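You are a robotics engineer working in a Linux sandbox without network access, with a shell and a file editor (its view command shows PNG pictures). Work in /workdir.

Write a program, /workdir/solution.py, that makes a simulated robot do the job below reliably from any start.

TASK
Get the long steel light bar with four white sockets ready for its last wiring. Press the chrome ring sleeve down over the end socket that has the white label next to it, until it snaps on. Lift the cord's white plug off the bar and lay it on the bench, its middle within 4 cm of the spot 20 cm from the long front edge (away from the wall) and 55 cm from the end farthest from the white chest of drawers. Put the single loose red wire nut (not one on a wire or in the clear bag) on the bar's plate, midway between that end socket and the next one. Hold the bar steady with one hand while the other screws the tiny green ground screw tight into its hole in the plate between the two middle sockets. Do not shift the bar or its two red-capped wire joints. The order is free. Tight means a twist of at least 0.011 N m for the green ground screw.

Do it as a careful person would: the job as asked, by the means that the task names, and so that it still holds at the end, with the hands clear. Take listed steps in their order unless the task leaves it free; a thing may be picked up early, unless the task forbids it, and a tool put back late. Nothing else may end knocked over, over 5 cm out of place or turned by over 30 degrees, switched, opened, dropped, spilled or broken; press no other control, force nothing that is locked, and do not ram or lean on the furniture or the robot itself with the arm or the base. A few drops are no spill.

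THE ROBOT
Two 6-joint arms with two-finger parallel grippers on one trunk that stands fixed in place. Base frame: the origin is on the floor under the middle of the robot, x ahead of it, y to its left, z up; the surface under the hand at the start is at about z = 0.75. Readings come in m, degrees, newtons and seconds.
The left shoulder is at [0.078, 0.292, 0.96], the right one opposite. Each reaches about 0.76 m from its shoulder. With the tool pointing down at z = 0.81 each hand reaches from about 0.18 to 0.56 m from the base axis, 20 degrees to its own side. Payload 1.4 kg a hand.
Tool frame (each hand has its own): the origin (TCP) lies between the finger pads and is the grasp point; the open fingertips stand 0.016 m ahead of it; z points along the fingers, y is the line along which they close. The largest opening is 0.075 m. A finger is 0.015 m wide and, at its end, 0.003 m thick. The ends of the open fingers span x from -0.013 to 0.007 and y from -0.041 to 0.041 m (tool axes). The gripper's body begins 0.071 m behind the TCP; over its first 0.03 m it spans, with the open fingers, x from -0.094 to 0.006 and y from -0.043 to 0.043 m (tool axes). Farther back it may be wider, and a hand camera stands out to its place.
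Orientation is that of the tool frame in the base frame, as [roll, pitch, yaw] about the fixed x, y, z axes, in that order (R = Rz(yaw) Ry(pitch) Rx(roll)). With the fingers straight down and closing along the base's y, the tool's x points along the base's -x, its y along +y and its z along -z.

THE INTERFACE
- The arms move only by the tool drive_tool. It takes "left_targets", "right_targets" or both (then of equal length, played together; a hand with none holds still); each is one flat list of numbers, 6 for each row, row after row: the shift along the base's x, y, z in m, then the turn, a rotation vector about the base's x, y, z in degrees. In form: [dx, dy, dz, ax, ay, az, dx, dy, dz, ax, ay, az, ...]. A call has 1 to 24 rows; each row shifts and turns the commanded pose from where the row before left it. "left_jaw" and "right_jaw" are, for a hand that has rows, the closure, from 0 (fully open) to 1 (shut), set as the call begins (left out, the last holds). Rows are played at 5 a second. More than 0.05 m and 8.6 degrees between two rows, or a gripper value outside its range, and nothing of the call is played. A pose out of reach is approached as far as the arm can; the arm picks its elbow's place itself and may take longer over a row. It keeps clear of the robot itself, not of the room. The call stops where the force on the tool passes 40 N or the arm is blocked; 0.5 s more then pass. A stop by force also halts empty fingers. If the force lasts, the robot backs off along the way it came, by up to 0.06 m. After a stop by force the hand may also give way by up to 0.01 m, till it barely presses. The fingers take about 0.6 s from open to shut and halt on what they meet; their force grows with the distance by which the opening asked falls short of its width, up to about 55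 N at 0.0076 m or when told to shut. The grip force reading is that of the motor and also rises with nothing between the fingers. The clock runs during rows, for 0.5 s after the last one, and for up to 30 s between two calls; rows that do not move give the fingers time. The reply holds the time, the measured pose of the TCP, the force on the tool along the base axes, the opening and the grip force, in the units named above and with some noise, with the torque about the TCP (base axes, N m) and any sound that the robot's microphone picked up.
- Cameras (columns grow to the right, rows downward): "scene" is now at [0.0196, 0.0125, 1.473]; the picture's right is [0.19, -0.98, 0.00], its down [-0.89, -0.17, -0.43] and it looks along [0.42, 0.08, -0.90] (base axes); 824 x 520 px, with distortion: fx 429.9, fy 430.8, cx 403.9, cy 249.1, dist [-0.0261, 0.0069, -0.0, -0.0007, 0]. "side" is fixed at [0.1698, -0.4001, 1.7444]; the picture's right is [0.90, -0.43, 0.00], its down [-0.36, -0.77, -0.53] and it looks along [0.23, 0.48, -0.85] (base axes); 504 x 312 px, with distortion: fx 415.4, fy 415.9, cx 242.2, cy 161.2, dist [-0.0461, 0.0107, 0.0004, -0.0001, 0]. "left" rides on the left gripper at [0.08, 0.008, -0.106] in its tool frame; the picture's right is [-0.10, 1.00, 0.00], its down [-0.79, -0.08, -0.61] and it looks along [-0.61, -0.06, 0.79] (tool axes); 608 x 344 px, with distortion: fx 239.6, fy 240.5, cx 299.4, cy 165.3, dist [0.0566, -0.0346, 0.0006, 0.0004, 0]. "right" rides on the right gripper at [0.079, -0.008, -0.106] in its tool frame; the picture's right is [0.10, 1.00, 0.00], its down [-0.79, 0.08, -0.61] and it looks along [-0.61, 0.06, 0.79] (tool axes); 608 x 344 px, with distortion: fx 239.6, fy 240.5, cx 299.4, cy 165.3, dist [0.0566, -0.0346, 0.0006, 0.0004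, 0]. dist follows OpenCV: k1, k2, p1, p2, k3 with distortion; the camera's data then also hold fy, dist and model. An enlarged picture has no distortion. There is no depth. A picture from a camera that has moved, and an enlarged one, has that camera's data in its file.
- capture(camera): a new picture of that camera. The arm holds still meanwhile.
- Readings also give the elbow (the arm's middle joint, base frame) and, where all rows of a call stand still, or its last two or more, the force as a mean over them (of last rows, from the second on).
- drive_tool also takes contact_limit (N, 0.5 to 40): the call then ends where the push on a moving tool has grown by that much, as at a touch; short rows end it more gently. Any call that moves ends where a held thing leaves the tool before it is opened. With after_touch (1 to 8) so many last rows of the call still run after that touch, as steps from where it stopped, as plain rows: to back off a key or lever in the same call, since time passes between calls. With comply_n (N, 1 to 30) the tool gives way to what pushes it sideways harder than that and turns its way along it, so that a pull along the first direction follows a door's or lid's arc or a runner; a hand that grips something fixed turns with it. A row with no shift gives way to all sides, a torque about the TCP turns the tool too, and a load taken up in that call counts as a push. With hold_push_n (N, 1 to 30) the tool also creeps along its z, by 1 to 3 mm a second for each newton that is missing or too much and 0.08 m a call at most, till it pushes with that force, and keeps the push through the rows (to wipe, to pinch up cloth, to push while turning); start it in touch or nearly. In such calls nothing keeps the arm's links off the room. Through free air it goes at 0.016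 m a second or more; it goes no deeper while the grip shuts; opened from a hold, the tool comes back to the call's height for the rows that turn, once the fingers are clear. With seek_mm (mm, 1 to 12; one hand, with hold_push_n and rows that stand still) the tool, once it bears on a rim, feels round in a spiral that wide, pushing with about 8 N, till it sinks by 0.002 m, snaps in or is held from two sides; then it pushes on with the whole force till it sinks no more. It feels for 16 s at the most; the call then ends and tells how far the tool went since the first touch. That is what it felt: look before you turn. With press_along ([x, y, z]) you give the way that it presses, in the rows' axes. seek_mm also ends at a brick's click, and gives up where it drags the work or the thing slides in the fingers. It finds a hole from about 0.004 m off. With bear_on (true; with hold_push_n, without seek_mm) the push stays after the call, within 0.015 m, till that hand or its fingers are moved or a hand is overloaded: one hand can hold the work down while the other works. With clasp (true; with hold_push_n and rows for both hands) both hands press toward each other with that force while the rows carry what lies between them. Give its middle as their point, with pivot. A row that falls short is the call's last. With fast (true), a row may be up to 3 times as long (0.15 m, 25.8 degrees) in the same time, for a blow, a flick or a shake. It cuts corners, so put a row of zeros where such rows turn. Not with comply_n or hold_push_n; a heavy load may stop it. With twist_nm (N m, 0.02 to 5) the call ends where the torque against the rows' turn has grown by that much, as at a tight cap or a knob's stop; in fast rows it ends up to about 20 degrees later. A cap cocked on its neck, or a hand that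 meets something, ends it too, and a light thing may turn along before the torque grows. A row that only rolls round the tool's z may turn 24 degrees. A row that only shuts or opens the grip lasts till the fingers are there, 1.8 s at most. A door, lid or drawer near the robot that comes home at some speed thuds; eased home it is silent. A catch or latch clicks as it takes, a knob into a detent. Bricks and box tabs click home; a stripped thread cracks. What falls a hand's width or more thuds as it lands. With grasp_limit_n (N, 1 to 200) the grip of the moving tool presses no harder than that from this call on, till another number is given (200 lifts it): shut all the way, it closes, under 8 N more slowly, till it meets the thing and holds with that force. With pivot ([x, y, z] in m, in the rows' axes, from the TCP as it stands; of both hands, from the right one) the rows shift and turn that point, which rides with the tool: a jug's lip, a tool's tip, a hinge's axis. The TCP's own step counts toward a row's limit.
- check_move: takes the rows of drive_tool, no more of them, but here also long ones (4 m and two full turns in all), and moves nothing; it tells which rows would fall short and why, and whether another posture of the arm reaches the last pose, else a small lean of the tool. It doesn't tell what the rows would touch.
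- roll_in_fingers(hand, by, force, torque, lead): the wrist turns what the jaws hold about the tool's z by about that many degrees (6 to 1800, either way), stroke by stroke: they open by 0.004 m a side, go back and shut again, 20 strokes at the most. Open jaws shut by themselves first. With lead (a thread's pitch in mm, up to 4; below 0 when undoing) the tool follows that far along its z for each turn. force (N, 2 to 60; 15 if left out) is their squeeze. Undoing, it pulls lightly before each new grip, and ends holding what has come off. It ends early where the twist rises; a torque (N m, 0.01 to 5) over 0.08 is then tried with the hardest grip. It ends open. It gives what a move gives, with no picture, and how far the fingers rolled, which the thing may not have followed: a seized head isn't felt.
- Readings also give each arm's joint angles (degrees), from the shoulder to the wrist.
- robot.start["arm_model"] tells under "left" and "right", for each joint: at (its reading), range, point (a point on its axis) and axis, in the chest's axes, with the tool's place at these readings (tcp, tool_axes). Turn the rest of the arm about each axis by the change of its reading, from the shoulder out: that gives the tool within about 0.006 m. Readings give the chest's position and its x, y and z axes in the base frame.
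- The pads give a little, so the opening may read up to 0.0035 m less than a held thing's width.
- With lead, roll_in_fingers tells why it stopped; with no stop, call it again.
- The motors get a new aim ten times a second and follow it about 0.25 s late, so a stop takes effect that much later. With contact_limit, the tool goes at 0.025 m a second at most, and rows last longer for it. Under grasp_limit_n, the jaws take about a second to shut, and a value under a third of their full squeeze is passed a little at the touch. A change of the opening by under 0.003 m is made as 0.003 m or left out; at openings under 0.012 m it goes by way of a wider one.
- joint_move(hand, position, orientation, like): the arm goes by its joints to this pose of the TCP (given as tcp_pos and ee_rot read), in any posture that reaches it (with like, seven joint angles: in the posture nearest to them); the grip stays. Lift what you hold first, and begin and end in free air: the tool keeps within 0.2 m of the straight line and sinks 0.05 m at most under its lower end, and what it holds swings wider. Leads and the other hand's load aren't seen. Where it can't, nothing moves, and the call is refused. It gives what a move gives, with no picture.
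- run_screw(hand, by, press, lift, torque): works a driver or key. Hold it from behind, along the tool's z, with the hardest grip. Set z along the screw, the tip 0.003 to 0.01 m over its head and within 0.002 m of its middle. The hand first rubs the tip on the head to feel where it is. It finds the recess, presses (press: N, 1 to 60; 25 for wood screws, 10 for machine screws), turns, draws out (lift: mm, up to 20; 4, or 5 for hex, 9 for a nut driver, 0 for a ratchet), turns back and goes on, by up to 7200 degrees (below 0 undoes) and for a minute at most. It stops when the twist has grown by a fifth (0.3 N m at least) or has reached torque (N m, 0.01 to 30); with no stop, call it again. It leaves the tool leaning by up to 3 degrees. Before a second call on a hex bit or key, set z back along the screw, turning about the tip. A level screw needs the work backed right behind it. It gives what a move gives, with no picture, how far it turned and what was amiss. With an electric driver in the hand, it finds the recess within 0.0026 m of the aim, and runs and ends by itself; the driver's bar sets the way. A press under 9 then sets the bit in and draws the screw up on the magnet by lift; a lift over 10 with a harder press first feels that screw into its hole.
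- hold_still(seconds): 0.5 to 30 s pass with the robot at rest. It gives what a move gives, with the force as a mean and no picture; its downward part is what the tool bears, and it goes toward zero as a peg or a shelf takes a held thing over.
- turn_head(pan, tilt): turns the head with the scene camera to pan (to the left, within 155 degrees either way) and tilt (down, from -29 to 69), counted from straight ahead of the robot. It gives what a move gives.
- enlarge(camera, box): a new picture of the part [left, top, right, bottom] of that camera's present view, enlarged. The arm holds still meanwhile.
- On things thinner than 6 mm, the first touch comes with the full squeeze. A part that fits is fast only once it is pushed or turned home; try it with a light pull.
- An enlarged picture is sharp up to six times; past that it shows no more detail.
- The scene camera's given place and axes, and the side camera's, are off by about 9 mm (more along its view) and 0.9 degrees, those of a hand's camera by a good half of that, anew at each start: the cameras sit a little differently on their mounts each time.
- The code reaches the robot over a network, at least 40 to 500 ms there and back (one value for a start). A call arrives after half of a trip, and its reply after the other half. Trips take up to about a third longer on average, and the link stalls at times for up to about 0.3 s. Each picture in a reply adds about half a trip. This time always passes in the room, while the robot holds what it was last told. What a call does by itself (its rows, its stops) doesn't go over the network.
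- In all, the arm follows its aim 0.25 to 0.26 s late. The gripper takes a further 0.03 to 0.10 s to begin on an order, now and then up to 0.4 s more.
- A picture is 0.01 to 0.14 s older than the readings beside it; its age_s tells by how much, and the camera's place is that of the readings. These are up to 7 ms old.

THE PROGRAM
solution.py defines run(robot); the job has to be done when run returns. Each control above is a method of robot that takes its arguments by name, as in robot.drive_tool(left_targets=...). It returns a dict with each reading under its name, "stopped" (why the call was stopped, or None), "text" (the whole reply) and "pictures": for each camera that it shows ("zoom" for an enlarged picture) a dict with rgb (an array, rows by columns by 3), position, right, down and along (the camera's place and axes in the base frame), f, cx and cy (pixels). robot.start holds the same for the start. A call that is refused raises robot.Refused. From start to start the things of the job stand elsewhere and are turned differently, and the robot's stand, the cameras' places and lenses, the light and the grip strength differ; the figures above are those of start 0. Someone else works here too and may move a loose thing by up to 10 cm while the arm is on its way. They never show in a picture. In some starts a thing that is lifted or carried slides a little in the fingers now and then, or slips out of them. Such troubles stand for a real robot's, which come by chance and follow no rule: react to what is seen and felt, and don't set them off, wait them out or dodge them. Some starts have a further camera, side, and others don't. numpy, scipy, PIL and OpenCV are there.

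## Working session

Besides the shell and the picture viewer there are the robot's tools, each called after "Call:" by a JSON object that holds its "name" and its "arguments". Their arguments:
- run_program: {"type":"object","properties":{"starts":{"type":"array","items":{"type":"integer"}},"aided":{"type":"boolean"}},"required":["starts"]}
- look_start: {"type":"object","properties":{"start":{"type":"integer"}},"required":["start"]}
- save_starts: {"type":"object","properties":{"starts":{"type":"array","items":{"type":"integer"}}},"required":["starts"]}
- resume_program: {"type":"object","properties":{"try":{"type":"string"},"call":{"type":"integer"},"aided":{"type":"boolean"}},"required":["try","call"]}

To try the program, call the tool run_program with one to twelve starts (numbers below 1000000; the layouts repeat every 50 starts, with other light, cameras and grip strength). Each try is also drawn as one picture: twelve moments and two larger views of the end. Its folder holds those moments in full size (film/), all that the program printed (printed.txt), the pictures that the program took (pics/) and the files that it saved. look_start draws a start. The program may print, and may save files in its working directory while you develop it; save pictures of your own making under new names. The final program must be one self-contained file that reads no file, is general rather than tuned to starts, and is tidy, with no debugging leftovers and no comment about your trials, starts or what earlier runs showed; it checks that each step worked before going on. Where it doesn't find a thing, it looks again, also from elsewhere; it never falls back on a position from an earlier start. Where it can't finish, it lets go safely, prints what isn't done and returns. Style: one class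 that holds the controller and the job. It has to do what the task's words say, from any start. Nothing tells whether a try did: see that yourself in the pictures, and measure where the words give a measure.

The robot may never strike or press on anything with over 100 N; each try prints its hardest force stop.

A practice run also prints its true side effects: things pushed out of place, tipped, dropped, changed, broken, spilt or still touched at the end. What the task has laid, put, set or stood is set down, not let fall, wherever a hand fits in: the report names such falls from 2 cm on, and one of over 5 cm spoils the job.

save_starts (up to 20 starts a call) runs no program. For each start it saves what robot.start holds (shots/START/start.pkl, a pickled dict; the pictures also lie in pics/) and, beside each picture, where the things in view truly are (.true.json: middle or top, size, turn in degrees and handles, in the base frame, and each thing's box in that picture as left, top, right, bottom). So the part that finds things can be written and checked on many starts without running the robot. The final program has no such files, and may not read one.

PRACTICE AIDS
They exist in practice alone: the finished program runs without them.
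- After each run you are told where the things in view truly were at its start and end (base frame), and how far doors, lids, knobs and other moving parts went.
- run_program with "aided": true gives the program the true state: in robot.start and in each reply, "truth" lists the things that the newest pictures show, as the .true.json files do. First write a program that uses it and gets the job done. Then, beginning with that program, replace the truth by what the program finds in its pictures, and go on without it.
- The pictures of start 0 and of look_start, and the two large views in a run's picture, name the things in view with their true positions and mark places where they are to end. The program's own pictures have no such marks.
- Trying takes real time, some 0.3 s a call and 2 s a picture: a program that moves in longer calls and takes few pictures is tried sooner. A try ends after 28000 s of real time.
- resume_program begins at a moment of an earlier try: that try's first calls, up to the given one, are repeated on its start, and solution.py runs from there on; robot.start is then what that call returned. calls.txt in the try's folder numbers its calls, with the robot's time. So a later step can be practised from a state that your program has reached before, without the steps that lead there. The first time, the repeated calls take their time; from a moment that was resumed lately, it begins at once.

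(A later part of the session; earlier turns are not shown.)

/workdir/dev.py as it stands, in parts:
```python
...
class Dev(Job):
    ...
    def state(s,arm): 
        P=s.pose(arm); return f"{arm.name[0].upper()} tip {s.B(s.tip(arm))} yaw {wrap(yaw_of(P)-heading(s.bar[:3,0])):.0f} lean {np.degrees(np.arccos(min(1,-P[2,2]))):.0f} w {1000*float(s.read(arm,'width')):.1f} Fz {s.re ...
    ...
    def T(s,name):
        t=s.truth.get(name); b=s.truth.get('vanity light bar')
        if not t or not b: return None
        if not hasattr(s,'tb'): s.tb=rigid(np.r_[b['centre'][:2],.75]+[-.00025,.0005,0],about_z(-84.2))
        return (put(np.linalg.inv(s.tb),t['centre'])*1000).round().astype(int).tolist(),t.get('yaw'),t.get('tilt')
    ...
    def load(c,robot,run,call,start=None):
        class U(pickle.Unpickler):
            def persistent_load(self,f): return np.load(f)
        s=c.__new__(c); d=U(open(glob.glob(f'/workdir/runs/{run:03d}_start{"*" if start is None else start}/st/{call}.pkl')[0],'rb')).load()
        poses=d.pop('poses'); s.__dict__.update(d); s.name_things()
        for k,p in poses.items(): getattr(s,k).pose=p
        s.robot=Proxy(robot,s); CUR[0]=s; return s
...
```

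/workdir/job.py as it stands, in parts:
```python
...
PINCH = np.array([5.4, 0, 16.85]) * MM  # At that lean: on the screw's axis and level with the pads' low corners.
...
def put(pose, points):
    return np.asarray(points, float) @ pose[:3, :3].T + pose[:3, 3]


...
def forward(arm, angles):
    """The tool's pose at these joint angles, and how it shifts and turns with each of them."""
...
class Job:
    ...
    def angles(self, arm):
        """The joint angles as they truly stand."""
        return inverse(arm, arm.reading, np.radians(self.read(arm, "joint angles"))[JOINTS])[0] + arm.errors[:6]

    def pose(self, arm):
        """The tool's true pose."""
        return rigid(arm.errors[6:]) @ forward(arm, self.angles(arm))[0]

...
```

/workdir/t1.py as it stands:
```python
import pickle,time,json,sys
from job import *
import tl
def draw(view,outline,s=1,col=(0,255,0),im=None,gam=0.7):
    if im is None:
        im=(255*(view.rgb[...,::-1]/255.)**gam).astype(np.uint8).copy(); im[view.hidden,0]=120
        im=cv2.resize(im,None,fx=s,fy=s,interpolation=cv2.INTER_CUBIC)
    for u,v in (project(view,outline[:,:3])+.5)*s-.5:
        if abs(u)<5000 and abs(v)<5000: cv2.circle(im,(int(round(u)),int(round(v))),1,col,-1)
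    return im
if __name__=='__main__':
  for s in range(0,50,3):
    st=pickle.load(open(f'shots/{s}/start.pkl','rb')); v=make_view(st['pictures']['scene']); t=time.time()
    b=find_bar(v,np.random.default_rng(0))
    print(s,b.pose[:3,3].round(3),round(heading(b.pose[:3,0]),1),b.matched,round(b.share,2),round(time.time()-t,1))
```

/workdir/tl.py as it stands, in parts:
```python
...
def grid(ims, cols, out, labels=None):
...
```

```bash
cd /workdir; for s in 8 10 11 17 23 31 34 40 45 46; do echo "== $s"; grep -E "^< (seek|close_in)" runs/047_start$s/log.txt | sed -E 's/None .* at / at /' | cut -c1-110; done; grep -c FAILED runs/047_start*/log.txt
```

```text
== 8
< seek @12-14  at [106.5 -10.    8.6] truth [([107, -12, 10], -121.0, 90)]
< seek @38-46  at [-25.7 -19.4   8.6] truth [([-26, -20, 10], -128.0, 90)]
< close_in @46-64  at [-26.5 -19.1   9.2] truth [([-26, -20, 10], -128.0, 90)]
< seek @91-99  at [-173.9 -211.3    8.2] truth [([-174, -210, 8], 155.0, 84)]
< seek @116-117  at [-142.8   77.3    6. ] truth [([-143, 78, 3], -90.0, 0)]
< close_in @117-128  at [-143.2   82.1    6. ] truth [([-143, 78, 3], -90.0, 0)]
< seek @408-412  at [325.9  31.1  -1. ] truth [([324, 31, 11], -90.0, 0)]
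< close_in @412-423  at [324.8  30.8  -0. ] truth [([324, 31, 11], -90.0, 0)]
< seek @469-472  at [ 137.1 -172.3   12. ] truth [([138, -174, 12], 133.0, 0)]
< close_in @472-485  at [ 137.7 -175.4   12. ] truth [([138, -174, 12], 133.0, 0)]
< seek @507-515  at [146.2   1.5  12. ] truth [([146, -3, 14], 125.0, 0)]
== 10
< seek @12-14  at [106.  -10.2   8.4] truth [([107, -12, 10], -121.0, 90)]
< seek @39-47  at [-26.5 -19.2   8.8] truth [([-27, -19, 10], -127.0, 90)]
< close_in @47-60  at [-28.4 -20.1   9.8] truth [([-27, -19, 10], -127.0, 90)]
< seek @75-83  at [-138.9 -198.2    8.2] truth [([-141, -195, 8], 159.0, 86)]
< seek @99-100  at [-142.8   77.2    6. ] truth [([-143, 78, 3], -90.0, 0)]
< close_in @100-111  at [-143.9   76.7    6. ] truth [([-143, 78, 3], -90.0, 0)]
< seek @403-407  at [325.3  32.9  -1.7] truth [([324, 31, 11], -90.0, 0)]
< close_in @407-418  at [325.4  32.4  -0. ] truth [([324, 31, 11], -90.0, 0)]
< seek @465-468  at [ 132.5 -164.4   12. ] truth [([132, -168, 12], -45.0, 0)]
< close_in @468-480  at [ 134.5 -166.9   12. ] truth [([132, -168, 12], -45.0, 0)]
< seek @500-509  at [145.    1.9  12. ] truth [([145, -3, 14], -56.0, 0)]
== 11
< seek @13-15  at [106.3 -10.2   8.5] truth [([107, -12, 10], -121.0, 90)]
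< seek @38-46  at [-25.4 -19.    8.7] truth [([-26, -19, 10], -127.0, 90)]
< close_in @46-59  at [-25.9 -17.9   8.8] truth [([-26, -19, 10], -127.0, 90)]
< seek @71-78  at [-143.1 -190.2    8.2] truth [([-145, -190, 8], 152.0, 86)]
< seek @95-96  at [-142.8   77.3    6. ] truth [([-143, 78, 3], -90.0, 0)]
< close_in @96-106  at [-143.7   79.4    6. ] truth [([-143, 78, 3], -90.0, 0)]
< seek @409-413  at [325.6  30.6  -1.5] truth [([324, 31, 11], -90.0, 0)]
< close_in @413-424  at [324.6  30.2   0.3] truth [([324, 31, 11], -90.0, 0)]
< seek @467-470  at [ 214.1 -185.8   12. ] truth [([215, -186, 12], -61.0, 0)]
< close_in @470-482  at [ 215.2 -187.4   12. ] truth [([215, -186, 12], -61.0, 0)]
< seek @502-513  at [145.2   1.2  12. ] truth [([145, -2, 14], -87.0, 0)]
== 17
< seek @13-15  at [106.7 -10.2   8.6] truth [([107, -12, 10], -121.0, 90)]
< seek @51-58  at [-28.5 -17.9   8.6] truth [([-30, -19, 10], -127.0, 90)]
< close_in @58-70  at [-28.3 -16.3   8.4] truth [([-30, -19, 10], -127.0, 90)]
< seek @83-91  at [-154.4 -184.1    8.7] truth [([-153, -185, 8], 144.0, 87)]
< seek @110-111  at [-141.5   77.8    6. ] truth [([-143, 78, 3], -90.0, 0)]
< close_in @111-122  at [-142.4   78.1    6. ] truth [([-143, 78, 3], -90.0, 0)]
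< seek @444-448  at [326.7  29.5  -1.1] truth [([324, 31, 11], -90.0, 0)]
< close_in @448-460  at [325.7  29.5  -0.2] truth [([324, 31, 11], -90.0, 0)]
< seek @506-509  at [ 152.8 -182.2   12. ] truth [([152, -182, 12], 168.0, 0)]
< close_in @509-521  at [ 152.  -184.8   12. ] truth [([152, -182, 12], 168.0, 0)]
< seek @550-560  at [145.3   2.3  12. ] truth [([143, 1, 14], 162.0, 0)]
== 23
< seek @13-15  at [106.  -10.2   8.4] truth [([107, -12, 10], -121.0, 90)]
< seek @41-48  at [-23.5 -18.6   8.3] truth [([-24, -20, 10], -128.0, 90)]
< close_in @48-60  at [-24.1 -18.7   9.4] truth [([-24, -20, 10], -128.0, 90)]
< seek @78-89  at [-141.8 -192.1    8.6] truth [([-143, -192, 8], 164.0, 85)]
< seek @106-107  at [-142.7   77.9    6. ] truth [([-143, 78, 3], -90.0, 0)]
< close_in @107-119  at [-143.2   79.6    6. ] truth [([-143, 78, 3], -90.0, 0)]
< seek @430-434  at [326.   30.   -1.4] truth [([324, 31, 11], -90.0, 0)]
< close_in @434-452  at [326.4  29.    0.5] truth [([324, 31, 11], -90.0, 0)]
< seek @497-500  at [ 147.7 -152.8   12. ] truth [([149, -155, 12], 67.0, 0)]
< close_in @500-513  at [ 146.3 -155.2   12. ] truth [([149, -155, 12], 67.0, 0)]
< seek @534-542  at [144.9   2.2  12. ] truth [([144, -1, 14], 52.0, 0)]
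== 31
< seek @13-15  at [107.1 -10.2   8.5] truth [([107, -12, 10], -121.0, 90)]
< seek @40-48  at [-29.  -20.2   8.6] truth [([-29, -20, 10], -128.0, 90)]
< close_in @48-63  at [-28.  -17.6   8.7] truth [([-29, -20, 10], -128.0, 90)]
< seek @77-85  at [-148.9 -188.9    8.4] truth [([-149, -189, 8], 144.0, 86)]
< seek @104-105  at [-143.    77.7    6. ] truth [([-143, 78, 3], -90.0, 0)]
< close_in @105-117  at [-143.8   78.1    6. ] truth [([-143, 78, 3], -90.0, 0)]
< seek @392-396  at [327.8  29.5  -0.4] truth [([324, 31, 11], -90.0, 0)]
< close_in @396-407  at [327.3  29.8   0.3] truth [([324, 31, 11], -90.0, 0)]
< seek @452-455  at [ 156.5 -151.6   12. ] truth [([155, -154, 12], 165.0, 0)]
< close_in @455-466  at [ 155.9 -151.6   12. ] truth [([155, -154, 12], 165.0, 0)]
< seek @485-492  at [147.2  -3.   12. ] truth [([144, -8, 14], 179.0, 0)]
== 34
< seek @13-15  at [106.4 -10.    8.5] truth [([107, -12, 10], -121.0, 90)]
< seek @41-48  at [-24.9 -19.7   8.7] truth [([-25, -20, 10], -128.0, 90)]
< close_in @48-59  at [-25.4 -18.9   9.1] truth [([-25, -20, 10], -128.0, 90)]
< seek @75-84  at [-147.4 -193.8    8.7] truth [([-147, -194, 8], 162.0, 84)]
< seek @103-104  at [-142.8   77.     6. ] truth [([-143, 78, 3], -90.0, 0)]
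< close_in @104-117  at [-143.5   78.     6. ] truth [([-143, 78, 3], -90.0, 0)]
< seek @408-412  at [326.5  30.1  -0.6] truth [([324, 31, 11], -90.0, 0)]
< close_in @412-423  at [326.4  30.6  -0.4] truth [([324, 31, 11], -90.0, 0)]
< seek @471-474  at [ 135.2 -167.1   12. ] truth [([136, -170, 12], -179.0, 0)]
< close_in @474-484  at [ 131.2 -164.2    6. ] truth [([136, -170, 12], -179.0, 0)]
< seek @508-515  at [148.7  -8.   12. ] truth [([147, -13, 14], 158.0, 0)]
== 40
< seek @13-15  at [106.6 -10.4   8.5] truth [([107, -12, 10], -121.0, 90)]
< seek @36-43  at [-25.6 -19.7   8.4] truth [([-26, -20, 10], -129.0, 90)]
< close_in @43-67  at [-25.1 -18.9   8.3] truth [([-26, -20, 10], -129.0, 90)]
< seek @81-89  at [-147.4 -184.4    8.1] truth [([-147, -185, 8], 154.0, 86)]
< seek @107-108  at [-142.9   77.7    6. ] truth [([-143, 78, 3], -90.0, 0)]
< close_in @108-121  at [-143.6   78.     6. ] truth [([-143, 78, 3], -90.0, 0)]
< seek @428-432  at [326.4  28.8  -0.1] truth [([324, 31, 11], -90.0, 0)]
< close_in @432-443  at [325.6  29.   -0. ] truth [([324, 31, 11], -90.0, 0)]
< seek @490-493  at [ 168.  -224.1   12. ] truth [([170, -224, 12], 54.0, 0)]
< close_in @493-505  at [ 165.4 -226.9   12. ] truth [([170, -224, 12], 54.0, 0)]
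< seek @522-530  at [145.7   1.2  12. ] truth [([145, -2, 14], 47.0, 0)]
== 45
< seek @20-22  at [107.1 -10.5   8.5] truth [([107, -12, 10], -121.0, 90)]
< seek @48-55  at [-26.6 -20.4   8.5] truth [([-26, -19, 10], -128.0, 90)]
< close_in @55-67  at [-25.8 -18.6   9.4] truth [([-26, -19, 10], -128.0, 90)]
< seek @85-92  at [-140.4 -188.2    8.5] truth [([-139, -189, 8], 165.0, 85)]
< seek @114-116  at [324.3  30.8  -1.3] truth [([324, 31, 11], -90.0, 0)]
< close_in @116-127  at [324.1  30.9  -0.1] truth [([324, 31, 11], -90.0, 0)]
< seek @167-170  at [ 176.1 -212.3   12. ] truth [([177, -216, 12], -51.0, 0)]
< close_in @170-183  at [ 176.5 -216.8   12. ] truth [([177, -216, 12], -51.0, 0)]
< seek @208-217  at [145.7   2.9  12. ] truth [([148, -3, 14], -57.0, 0)]
== 46
< seek @13-15  at [118.3   4.7   7.2] truth [([107, -12, 10], -121.0, 90)]
< seek @40-48  at [-38.  -18.9   8.6] truth [([-39, -20, 10], -127.0, 90)]
< close_in @48-70  at [-37.8 -17.4   7.4] truth [([-39, -20, 10], -127.0, 90)]
< seek @83-91  at [-146.8 -192.9    8.2] truth [([-147, -190, 8], 151.0, 86)]
< seek @106-107  at [-142.6   78.4    6. ] truth [([-143, 78, 3], -90.0, 0)]
< close_in @107-119  at [-143.5   79.6    6. ] truth [([-143, 78, 3], -90.0, 0)]
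< seek @414-418  at [326.4  30.8  -0.8] truth [([324, 31, 11], -90.0, 0)]
< close_in @418-442  at [326.1  31.3  -0.3] truth [([324, 31, 11], -90.0, 0)]
< seek @489-492  at [ 188.8 -197.9   12. ] truth [([190, -200, 12], 85.0, 0)]
< close_in @492-510  at [ 188.  -194.2    6. ] truth [([190, -200, 12], 85.0, 0)]
< seek @534-544  at [147.  -3.  12.] truth [([145, -8, 14], 85.0, 0)]
runs/047_start10/log.txt:1
runs/047_start11/log.txt:0
runs/047_start17/log.txt:2
runs/047_start23/log.txt:1
runs/047_start31/log.txt:0
runs/047_start34/log.txt:0
runs/047_start40/log.txt:1
runs/047_start45/log.txt:0
runs/047_start46/log.txt:0
runs/047_start8/log.txt:0
```

```bash
cd /workdir; grep -v "fit#" runs/043_start11/log.txt | cut -c1-230 | sed -n '/> carry_plug/,$p' | head -50; grep -h "screw_in_hand" runs/047_start*/log.txt | sed -E 's/.*w /w /' | cut -c1-100; grep -h "FAILED" runs/047_start*/log.txt | cut -c1-150
```

```text
> carry_plug @46 
> close_in @46 plug
  locate#14 left  193 0.64 tw [ 0.1 -0.3 -0.1] [-0.  -0.3 -0.1] tip [-24.5 -15.5  66.1] 1.3
< settle @51-52 True L tip [-24.9 -17.4  27.1] yaw 47 lean 5 w 32.6 Fz 1.5 miss [ 0.1 -0.4  2. ]
  locate#16 left  176 0.63 tw [-0.5 -0.3 -0.3] [-0.  -0.2  0. ] tip [-25.2 -16.9  27.4] 1.2
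< settle @54-59 True L tip [-26.6 -17.7   4.7] yaw 47 lean 5 w 32.6 Fz 1.1 miss [-0.4  0.5 -0.9]
< close_in @46-59 None L tip [-26.6 -17.7   4.7] yaw 47 lean 5 w 32.6 Fz 1.1 at [-26.1 -17.4   9.1] truth [([-25, -18, 10], -126.0, 90)]
< grip @59-60 None L tip [-26.9 -16.9   4.5] yaw 47 lean 5 w 22.2 Fz 2.4 
  !! call 61 stopped in row 6 (left hand): the held thing left the tool; the commanded pose is now the measured one | left joints allow a turn about the tool's z of: [100.0, -140.0] | stopped in row 6 (left hand): the held thing l
< carry_plug @46-62 RAISED Slipped('the left hand has lost its hold')
< lay_plug @38-62 RAISED Slipped('the left hand has lost its hold')
> let_go @62 left
< release @62-63 None L tip [-29.7 -20.4  20.6] yaw 47 lean 5 w 14.1 Fz 0.3 
< rise @63-66 None L tip [-30.  -20.9  28.2] yaw 47 lean 5 w 14.1 Fz -1.0 
< withdraw @63-67 None L tip [-29.7 -20.2  60.4] yaw 47 lean 6 w 14.1 Fz -0.1 
< let_go @62-67 None L tip [-29.7 -20.2  60.4] yaw 47 lean 6 w 14.1 Fz -0.1 
> lay_plug @67 
> seek @67 plug
< seek @67-70 None L tip [-359.6 -156.5  201.8] yaw 115 lean 1 w 14.1 Fz -0.1 at [-25.4 -16.2   8.6] truth [([-25, -16, 10], -127.0, 90)]
> carry_plug @70 
> close_in @70 plug
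  locate#20 left  191 0.68 tw [ 0.2  0.2 -0. ] [ 0.   0.1 -0. ] tip [-25.2 -13.2  65.5] 1.7
< settle @75-76 True L tip [-24.6 -15.   27.4] yaw 45 lean 5 w 31.8 Fz 0.8 miss [ 0.6 -0.5  2.6]
  locate#22 left  177 0.67 tw [-0.2  0.1  0.1] [-0.1 -0.1  0. ] tip [-24.4 -14.8  27.4] 1.2
< settle @78-81 True L tip [-25.3 -14.9   6.2] yaw 45 lean 5 w 31.8 Fz 1.4 miss [ 0.  -0.1  1.3]
< close_in @70-81 None L tip [-25.3 -14.9   6.2] yaw 45 lean 5 w 31.8 Fz 1.4 at [-25.4 -15.    8.4] truth [([-25, -16, 10], -127.0, 90)]
< grip @81-82 None L tip [-25.5 -15.6   4.7] yaw 45 lean 5 w 22.2 Fz 1.2 
< carry_plug @70-86 RAISED Failed("the left hand can't reach [0.3 0.2 0.8]")
< lay_plug @67-86 RAISED Failed("the left hand can't reach [0.3 0.2 0.8]")
> let_go @86 left
< release @87-88 None L tip [-150.4 -182.3    6.4] yaw -12 lean 6 w 36.3 Fz 1.5 
< rise @88-91 None L tip [-151.8 -184.5   13. ] yaw -12 lean 5 w 36.3 Fz -3.7 
< withdraw @88-91 RAISED Failed("the left hand can't reach [0.3 0.2 0.8]")
< let_go @86-91 RAISED Failed("the left hand can't reach [0.3 0.2 0.8]")
w 7.3 Fz 1.0  held [ 4.  -0.  12.5] pitch -25
w 7.3 Fz 1.2  held [ 4.  -0.  12.6] pitch -25
w 7.4 Fz 0.0  held [ 4.3  0.  11.5] pitch -25
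w 7.4 Fz -1.3  held [ 4.4  0.  11.5] pitch -25
w 6.6 Fz 1.8  held [ 2.8  0.  12.3] pitch -25
w 6.6 Fz -2.0  held [ 2.9 -0.  12.4] pitch -25
w 7.3 Fz 0.5  held [ 0.6 -0.  15.1] pitch -25
w 7.3 Fz -1.9  held [ 0.6 -0.  15.1] pitch -25
w 6.5 Fz 0.7  held [ 3.6  0.  12.3] pitch -25
w 6.5 Fz -1.9  held [ 3.5 -0.  12.3] pitch -25
w 7.6 Fz -0.4  held [ 3.   0.  12.9] pitch -26
w 7.6 Fz -0.4  held [ 3.   0.  12.9] pitch -26
w 7.2 Fz -0.5  held [ 1.8 -0.  14. ] pitch -25
w 7.2 Fz -1.2  held [ 1.8 -0.  14. ] pitch -25
w 7.2 Fz 1.0  held [ 2.3  0.  12.7] pitch -26
w 7.2 Fz -1.0  held [ 2.3 -0.  12.7] pitch -26
w 7.4 Fz 0.2  held [ 2.6  0.  12.1] pitch -26
w 7.4 Fz -1.6  held [ 2.7  0.  12.1] pitch -26
  locate#63 right FAILED 185 0.41 tw [ 1.  -0.  -0.2] [0.1 0.4 0. ] tip [219.   -0.6  50. ] 1.9
  locate#70 right FAILED 104 0.39 tw [-0.4  1.4  0.4] [-0.2  0.6 -0.2] tip [ 154.1 -184.9   62. ] 2.2
  locate#72 right FAILED 103 0.39 tw [ 2.5  0.4 -3.6] [-0.3  0.2  0.5] tip [ 151.9 -183.1   33.3] 2.1
  locate#72 right FAILED 155 0.4 tw [-1.1  1.5  1.1] [ 0.2  0.6 -0.2] tip [ 146.5 -152.2   63. ] 2.4
  locate#75 right FAILED 97 0.41 tw [2.7 2.7 5.1] [-0.2 -0.7  0.3] tip [ 166.2 -224.5   32.6] 2.1
```

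```bash
cd /workdir; cat > t22.py <<'EOF'
from dev import *
class R: start={}
j=Dev.load(R,47,205,34); arm=j.left
q=j.angles(arm); pose,J=forward(arm,q)
for st,call in ((34,205),(31,192),(10,195)):
    j=Dev.load(R,47,call,st); arm=j.left; q=j.angles(arm); pose,J=forward(arm,q)
    r=put(pose,PINCH)-pose[:3,3]
    Jp=J.copy(); Jp[:3]+=np.cross(J[3:].T,r).T
    for K in ([80,80,80,40,10,10],[80,80,80,10,10,10],[80,80,80,20,20,10]):
        d=Jp@(Jp.T@np.array([0,0,1,0,0,0])/np.array(K))
        print(st,K,(j.bar[:3,:3].T@d[:3])*1000,np.degrees(j.bar[:3,:3].T@d[3:]).round(2).tolist(), j.state(arm))
EOF
python t22.py; for s in 8 10 11 17 23 31 40; do sed -n '/< turn_screw/,/> tighten_screw/p' runs/047_start$s/log.txt | head -11 | grep -v "fit#" | cut -c1-140; done
```

```text
34 [80, 80, 80, 40, 10, 10] [1.3 2.8 4.1] [0.59, -0.28, -0.01] L tip [-21.8  -8.8   6.8] yaw 58 lean 26 w 7.1 Fz 2.5
34 [80, 80, 80, 10, 10, 10] [1.8 4.  4.5] [0.86, -0.4, -0.01] L tip [-21.8  -8.8   6.8] yaw 58 lean 26 w 7.1 Fz 2.5
34 [80, 80, 80, 20, 20, 10] [1.4 3.2 4.2] [0.68, -0.31, -0.01] L tip [-21.8  -8.8   6.8] yaw 58 lean 26 w 7.1 Fz 2.5
31 [80, 80, 80, 40, 10, 10] [1.8 2.4 4.2] [0.53, -0.38, 0.0] L tip [-20.4  -9.6   6.6] yaw 58 lean 25 w 6.5 Fz -1.2
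31 [80, 80, 80, 10, 10, 10] [2.5 3.4 4.5] [0.75, -0.55, 0.0] L tip [-20.4  -9.6   6.6] yaw 58 lean 25 w 6.5 Fz -1.2
31 [80, 80, 80, 20, 20, 10] [2.  2.8 4.3] [0.6, -0.44, 0.0] L tip [-20.4  -9.6   6.6] yaw 58 lean 25 w 6.5 Fz -1.2
10 [80, 80, 80, 40, 10, 10] [1.4 2.6 3.3] [0.52, -0.29, -0.01] L tip [-20.9  -8.9   8.2] yaw 58 lean 26 w 6.5 Fz 0.7
10 [80, 80, 80, 10, 10, 10] [1.9 3.7 3.6] [0.78, -0.41, -0.01] L tip [-20.9  -8.9   8.2] yaw 58 lean 26 w 6.5 Fz 0.7
10 [80, 80, 80, 20, 20, 10] [1.5 3.  3.4] [0.61, -0.31, -0.0] L tip [-20.9  -8.9   8.2] yaw 58 lean 26 w 6.5 Fz 0.7
< turn_screw @210-211 None L tip [-20.4  -9.7   6.5] yaw 59 lean 26 w 7.0 Fz 3.0 ([-24, -12, 5], -98.0, 4)
> thread_holds @211 
< nudge @211-212 None L tip [-20.3  -9.7   6.8] yaw 58 lean 26 w 6.8 Fz 2.0 
< nudge @212-213 None L tip [-20.7 -10.    7. ] yaw 58 lean 26 w 6.5 Fz -0.4 
< nudge @213-214 None L tip [-20.8 -10.1   7.2] yaw 58 lean 26 w 6.5 Fz -0.1 
< nudge @214-215 None L tip [-20.7  -9.9   7.7] yaw 58 lean 26 w 6.5 Fz -2.4 
< nudge @215-216 None L tip [-20.8 -10.3   8. ] yaw 58 lean 26 w 6.5 Fz -3.8 
< nudge @216-217 None L tip [-21.5 -12.7   8.1] yaw 58 lean 26 w 6.5 Fz -4.5 
< nudge @217-218 None L tip [-21.6 -13.    7.4] yaw 59 lean 26 w 6.5 Fz 0.0 
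< thread_holds @211-218 True L tip [-21.6 -13.    7.4] yaw 59 lean 26 w 6.5 Fz 0.0 ([-24, -15, 5], -87.0, 2)
< start_screw @117-218 None L tip [-21.6 -13.    7.4] yaw 59 lean 26 w 6.5 Fz 0.0 
< turn_screw @192-193 None L tip [-21.   -8.8   7.4] yaw 58 lean 26 w 6.8 Fz 4.7 ([-24, -12, 5], -94.0, 3)
> thread_holds @193 
< nudge @193-194 None L tip [-20.9  -8.7   7.6] yaw 58 lean 26 w 6.5 Fz 2.0 
< nudge @194-195 None L tip [-20.9  -8.9   8.2] yaw 58 lean 26 w 6.5 Fz 0.7 
< nudge @195-196 None L tip [-20.9  -8.9   8.4] yaw 58 lean 26 w 6.5 Fz -0.8 
< nudge @196-197 None L tip [-21.2  -8.8   8.6] yaw 58 lean 26 w 6.5 Fz -2.6 
< nudge @197-198 None L tip [-21.2  -9.2   8.9] yaw 58 lean 26 w 6.5 Fz -5.3 
< nudge @198-199 None L tip [-21.7 -11.1   9. ] yaw 58 lean 25 w 6.5 Fz -5.3 
< nudge @199-200 None L tip [-21.9 -11.1   8.1] yaw 58 lean 25 w 6.5 Fz 0.2 
< thread_holds @193-200 True L tip [-21.9 -11.1   8.1] yaw 58 lean 25 w 6.5 Fz 0.2 ([-24, -15, 5], -86.0, 4)
< start_screw @100-200 None L tip [-21.9 -11.1   8.1] yaw 58 lean 25 w 6.5 Fz 0.2 
< turn_screw @194-195 None L tip [-20.1  -7.6   5.7] yaw 59 lean 26 w 6.7 Fz 5.1 ([-24, -12, 5], -86.0, 1)
> thread_holds @195 
< nudge @195-196 None L tip [-20.2  -7.5   5.9] yaw 59 lean 26 w 6.7 Fz 3.5 
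< nudge @196-197 None L tip [-20.1  -7.6   6.2] yaw 59 lean 26 w 6.7 Fz 0.6 
< nudge @197-198 None L tip [-19.9  -7.9   6.8] yaw 59 lean 26 w 6.7 Fz -1.3 
< nudge @198-199 None L tip [-19.9  -8.2   7. ] yaw 59 lean 26 w 6.7 Fz -3.8 
< nudge @199-200 None L tip [-20.1  -8.4   7.3] yaw 59 lean 26 w 6.7 Fz -3.9 
< nudge @200-201 None L tip [-20.9 -11.1   7.3] yaw 59 lean 26 w 6.7 Fz -6.7 
< nudge @201-202 None L tip [-20.6 -11.1   6.6] yaw 59 lean 26 w 6.7 Fz -3.6 
< thread_holds @195-202 True L tip [-20.6 -11.1   6.6] yaw 59 lean 26 w 6.7 Fz -3.6 ([-24, -15, 5], -84.0, 4)
< start_screw @96-202 None L tip [-20.6 -11.1   6.6] yaw 59 lean 26 w 6.7 Fz -3.6 
< turn_screw @223-224 None L tip [-21.  -10.4   6.6] yaw 58 lean 26 w 6.6 Fz 4.3 ([-25, -11, 5], -85.0, 1)
> thread_holds @224 
< nudge @224-225 None L tip [-21.1 -10.4   6.8] yaw 58 lean 26 w 6.6 Fz 2.8 
< nudge @225-226 None L tip [-21.1 -10.4   7. ] yaw 58 lean 26 w 6.6 Fz 1.7 
< nudge @226-227 None L tip [-21.  -10.3   6.8] yaw 58 lean 26 w 6.6 Fz -2.5 
< nudge @227-228 None L tip [-20.9 -10.3   7. ] yaw 58 lean 26 w 6.6 Fz -2.8 
< nudge @228-229 None L tip [-21.1 -10.4   7.1] yaw 58 lean 26 w 6.6 Fz -2.6 
< nudge @229-230 None L tip [-21.5 -11.5   7.7] yaw 58 lean 26 w 6.6 Fz -5.4 
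< nudge @230-231 None L tip [-21.6 -11.5   6.9] yaw 58 lean 26 w 6.6 Fz -1.1 
< thread_holds @224-231 True L tip [-21.6 -11.5   6.9] yaw 58 lean 26 w 6.6 Fz -1.1 ([-25, -13, 5], -86.0, 6)
< start_screw @111-231 None L tip [-21.6 -11.5   6.9] yaw 58 lean 26 w 6.6 Fz -1.1 
< turn_screw @226-227 None L tip [-22.9 -11.7   7.6] yaw 59 lean 26 w 6.6 Fz 3.3 ([-23, -13, 5], -88.0, 5)
> thread_holds @227 
< nudge @227-228 None L tip [-22.8 -11.6   7.8] yaw 59 lean 27 w 6.5 Fz 2.1 
< nudge @228-229 None L tip [-22.8 -11.6   8. ] yaw 59 lean 27 w 6.5 Fz 0.2 
< nudge @229-230 None L tip [-23.  -12.    7.9] yaw 59 lean 26 w 6.5 Fz -0.8 
< nudge @230-231 None L tip [-23.2 -12.5   8.2] yaw 59 lean 26 w 6.5 Fz -3.6 
< nudge @231-232 None L tip [-23.3 -12.8   8.6] yaw 59 lean 26 w 6.5 Fz -4.8 
< nudge @232-233 None L tip [-25.  -16.4   8.7] yaw 59 lean 25 w 6.5 Fz -4.4 
< nudge @233-234 None L tip [-25.  -16.4   7.7] yaw 59 lean 25 w 6.5 Fz 0.7 
< thread_holds @227-234 True L tip [-25.  -16.4   7.7] yaw 59 lean 25 w 6.5 Fz 0.7 ([-25, -18, 5], -84.0, 2)
< start_screw @107-234 None L tip [-25.  -16.4   7.7] yaw 59 lean 25 w 6.5 Fz 0.7 
< turn_screw @189-190 None L tip [-20.4  -9.7   6.3] yaw 58 lean 25 w 6.5 Fz 2.7 ([-24, -12, 5], -87.0, 2)
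> thread_holds @190 
< nudge @190-191 None L tip [-20.4  -9.6   6.4] yaw 58 lean 25 w 6.5 Fz 0.8 
< nudge @191-192 None L tip [-20.4  -9.6   6.6] yaw 58 lean 25 w 6.5 Fz -1.2 
< nudge @192-193 None L tip [-20.5  -9.6   6.7] yaw 58 lean 25 w 6.5 Fz -2.9 
< nudge @193-194 None L tip [-20.8  -9.9   6.7] yaw 58 lean 25 w 6.5 Fz -4.1 
< nudge @194-195 None L tip [-21.2 -10.3   7.3] yaw 58 lean 25 w 6.5 Fz -5.2 
< nudge @195-196 None L tip [-23.1 -13.6   7.3] yaw 58 lean 24 w 6.5 Fz -5.4 
< nudge @196-197 None L tip [-23.3 -13.8   6.8] yaw 58 lean 24 w 6.5 Fz -1.1 
< thread_holds @190-197 True L tip [-23.3 -13.8   6.8] yaw 58 lean 24 w 6.5 Fz -1.1 ([-26, -16, 5], -86.0, 4)
< start_screw @105-197 None L tip [-23.3 -13.8   6.8] yaw 58 lean 24 w 6.5 Fz -1.1 
< turn_screw @235-236 None L tip [-21.3  -9.9   6.5] yaw 58 lean 26 w 6.5 Fz 3.2 ([-23, -13, 5], -86.0, 3)
> thread_holds @236 
< nudge @236-237 None L tip [-21.3  -9.8   6.7] yaw 58 lean 26 w 6.5 Fz 0.8 
< nudge @237-238 None L tip [-21.3  -9.8   6.9] yaw 58 lean 26 w 6.5 Fz -0.1 
< nudge @238-239 None L tip [-21.  -10.    7.3] yaw 58 lean 26 w 6.5 Fz -1.9 
< nudge @239-240 None L tip [-21.2 -10.1   7.4] yaw 58 lean 26 w 6.5 Fz -3.3 
< nudge @240-241 None L tip [-21.5 -10.7   7.5] yaw 58 lean 25 w 6.5 Fz -3.5 
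< nudge @241-242 None L tip [-21.8 -12.    7.5] yaw 58 lean 25 w 6.5 Fz -4.6 
< nudge @242-243 None L tip [-21.9 -12.    7.2] yaw 58 lean 25 w 6.5 Fz 0.0 
< thread_holds @236-243 True L tip [-21.9 -12.    7.2] yaw 58 lean 25 w 6.5 Fz 0.0 ([-24, -15, 5], -87.0, 2)
< start_screw @108-243 None L tip [-21.9 -12.    7.2] yaw 58 lean 25 w 6.5 Fz 0.0 
```

```bash
cd /workdir; for s in 34 46; do grep -A9 "> close_in @4[79][24] wire" runs/047_start$s/log.txt | cut -c1-170; done; python -c "
from tl import *
fs=sorted(glob.glob('runs/047_start34/d*_nuts.jpg'))+sorted(glob.glob('runs/047_start46/d*_nuts.jpg'))
print(fs)
grid([cv2.resize(cv2.imread(f),(608,344)) for f in fs],4,'v/a.png',[f[-13:-4] for f in fs])"
```

```text
> close_in @474 wire nut
  locate#70 right  157 0.56 tw [ 0.3  2.2 -0.2] [ 0.1  0.3 -0.1] tip [ 135.9 -166.1   62.8] 1.3
  nuts#71 [([135.4, -169.6, 12.0], 1, 0.84)]
< settle @479-480 True R tip [ 136.1 -169.5   33.8] yaw 123 lean 21 w 33.6 Fz 0.9 miss [ 0.2 -0.7  2.8]
  locate#72 right  115 0.45 tw [ 0.1  0.  -0.1] [-0.1  0.2 -0. ] tip [ 136.1 -169.5   33.9] 1.4
  nuts#73 [([131.2, -164.2, 6.0], 0, 0.89)]
< settle @483-484 True R tip [ 130.6 -165.     4.5] yaw 130 lean 21 w 33.6 Fz 0.8 miss [-0.8  0.5  1.5]
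< close_in @474-484 None R tip [ 130.6 -165.     4.5] yaw 130 lean 21 w 33.6 Fz 0.8 at [ 131.2 -164.2    6. ] truth [([136, -170, 12], -179.0, 0)]
< grip @484-485 None R tip [ 129.3 -162.9    4.7] yaw 130 lean 21 w 10.3 Fz 0.9 
  locate#74 right  287 0.56 tw [ 3.5 -1.7  1.2] [ 0.1 -0.3  0.1] tip [138.6  -3.9  21.6] 5.9
> close_in @492 wire nut
  locate#69 right  132 0.52 tw [-1.8  1.6  2.1] [-0.1  0.3 -0. ] tip [ 189.6 -195.8   61.7] 1.3
  nuts#70 [([189.7, -198.8, 12.0], 1, 0.91)]
< settle @497-499 True R tip [ 189.5 -198.2   32.1] yaw 109 lean 17 w 33.8 Fz 2.4 miss [0.6 0.3 1.1]
  locate#71 right  133 0.56 tw [-0.5  0.2  1.6] [-0.1  0.5 -0.2] tip [ 189.8 -197.6   30.6] 1.2
  nuts#72 [([188.0, -194.2, 6.0], 0, 0.91)]
< settle @501-510 True R tip [ 188.1 -193.5    3.4] yaw 113 lean 16 w 33.8 Fz 0.1 miss [ 0.7 -0.   0.4]
< close_in @492-510 None R tip [ 188.1 -193.5    3.4] yaw 113 lean 16 w 33.8 Fz 0.1 at [ 188.  -194.2    6. ] truth [([190, -200, 12], 85.0, 0)]
< grip @510-511 None R tip [ 187.5 -192.9    3.2] yaw 113 lean 16 w 12.9 Fz 1.7 
  locate#73 right  277 0.62 tw [ 4.6 -1.9 -1. ] [ 0.2 -1.  -0. ] tip [138.6  -3.2  26.6] 1.9
['runs/047_start34/d069_nuts.jpg', 'runs/047_start34/d071_nuts.jpg', 'runs/047_start34/d073_nuts.jpg', 'runs/047_start34/d076_nuts.jpg', 'runs/047_start46/d068_nuts.jpg', 'runs/047_start46/d070_nuts.jpg', 'runs/047_start46/d072_nuts.jpg', 'runs/047_start46/d075_nuts.jpg']
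```

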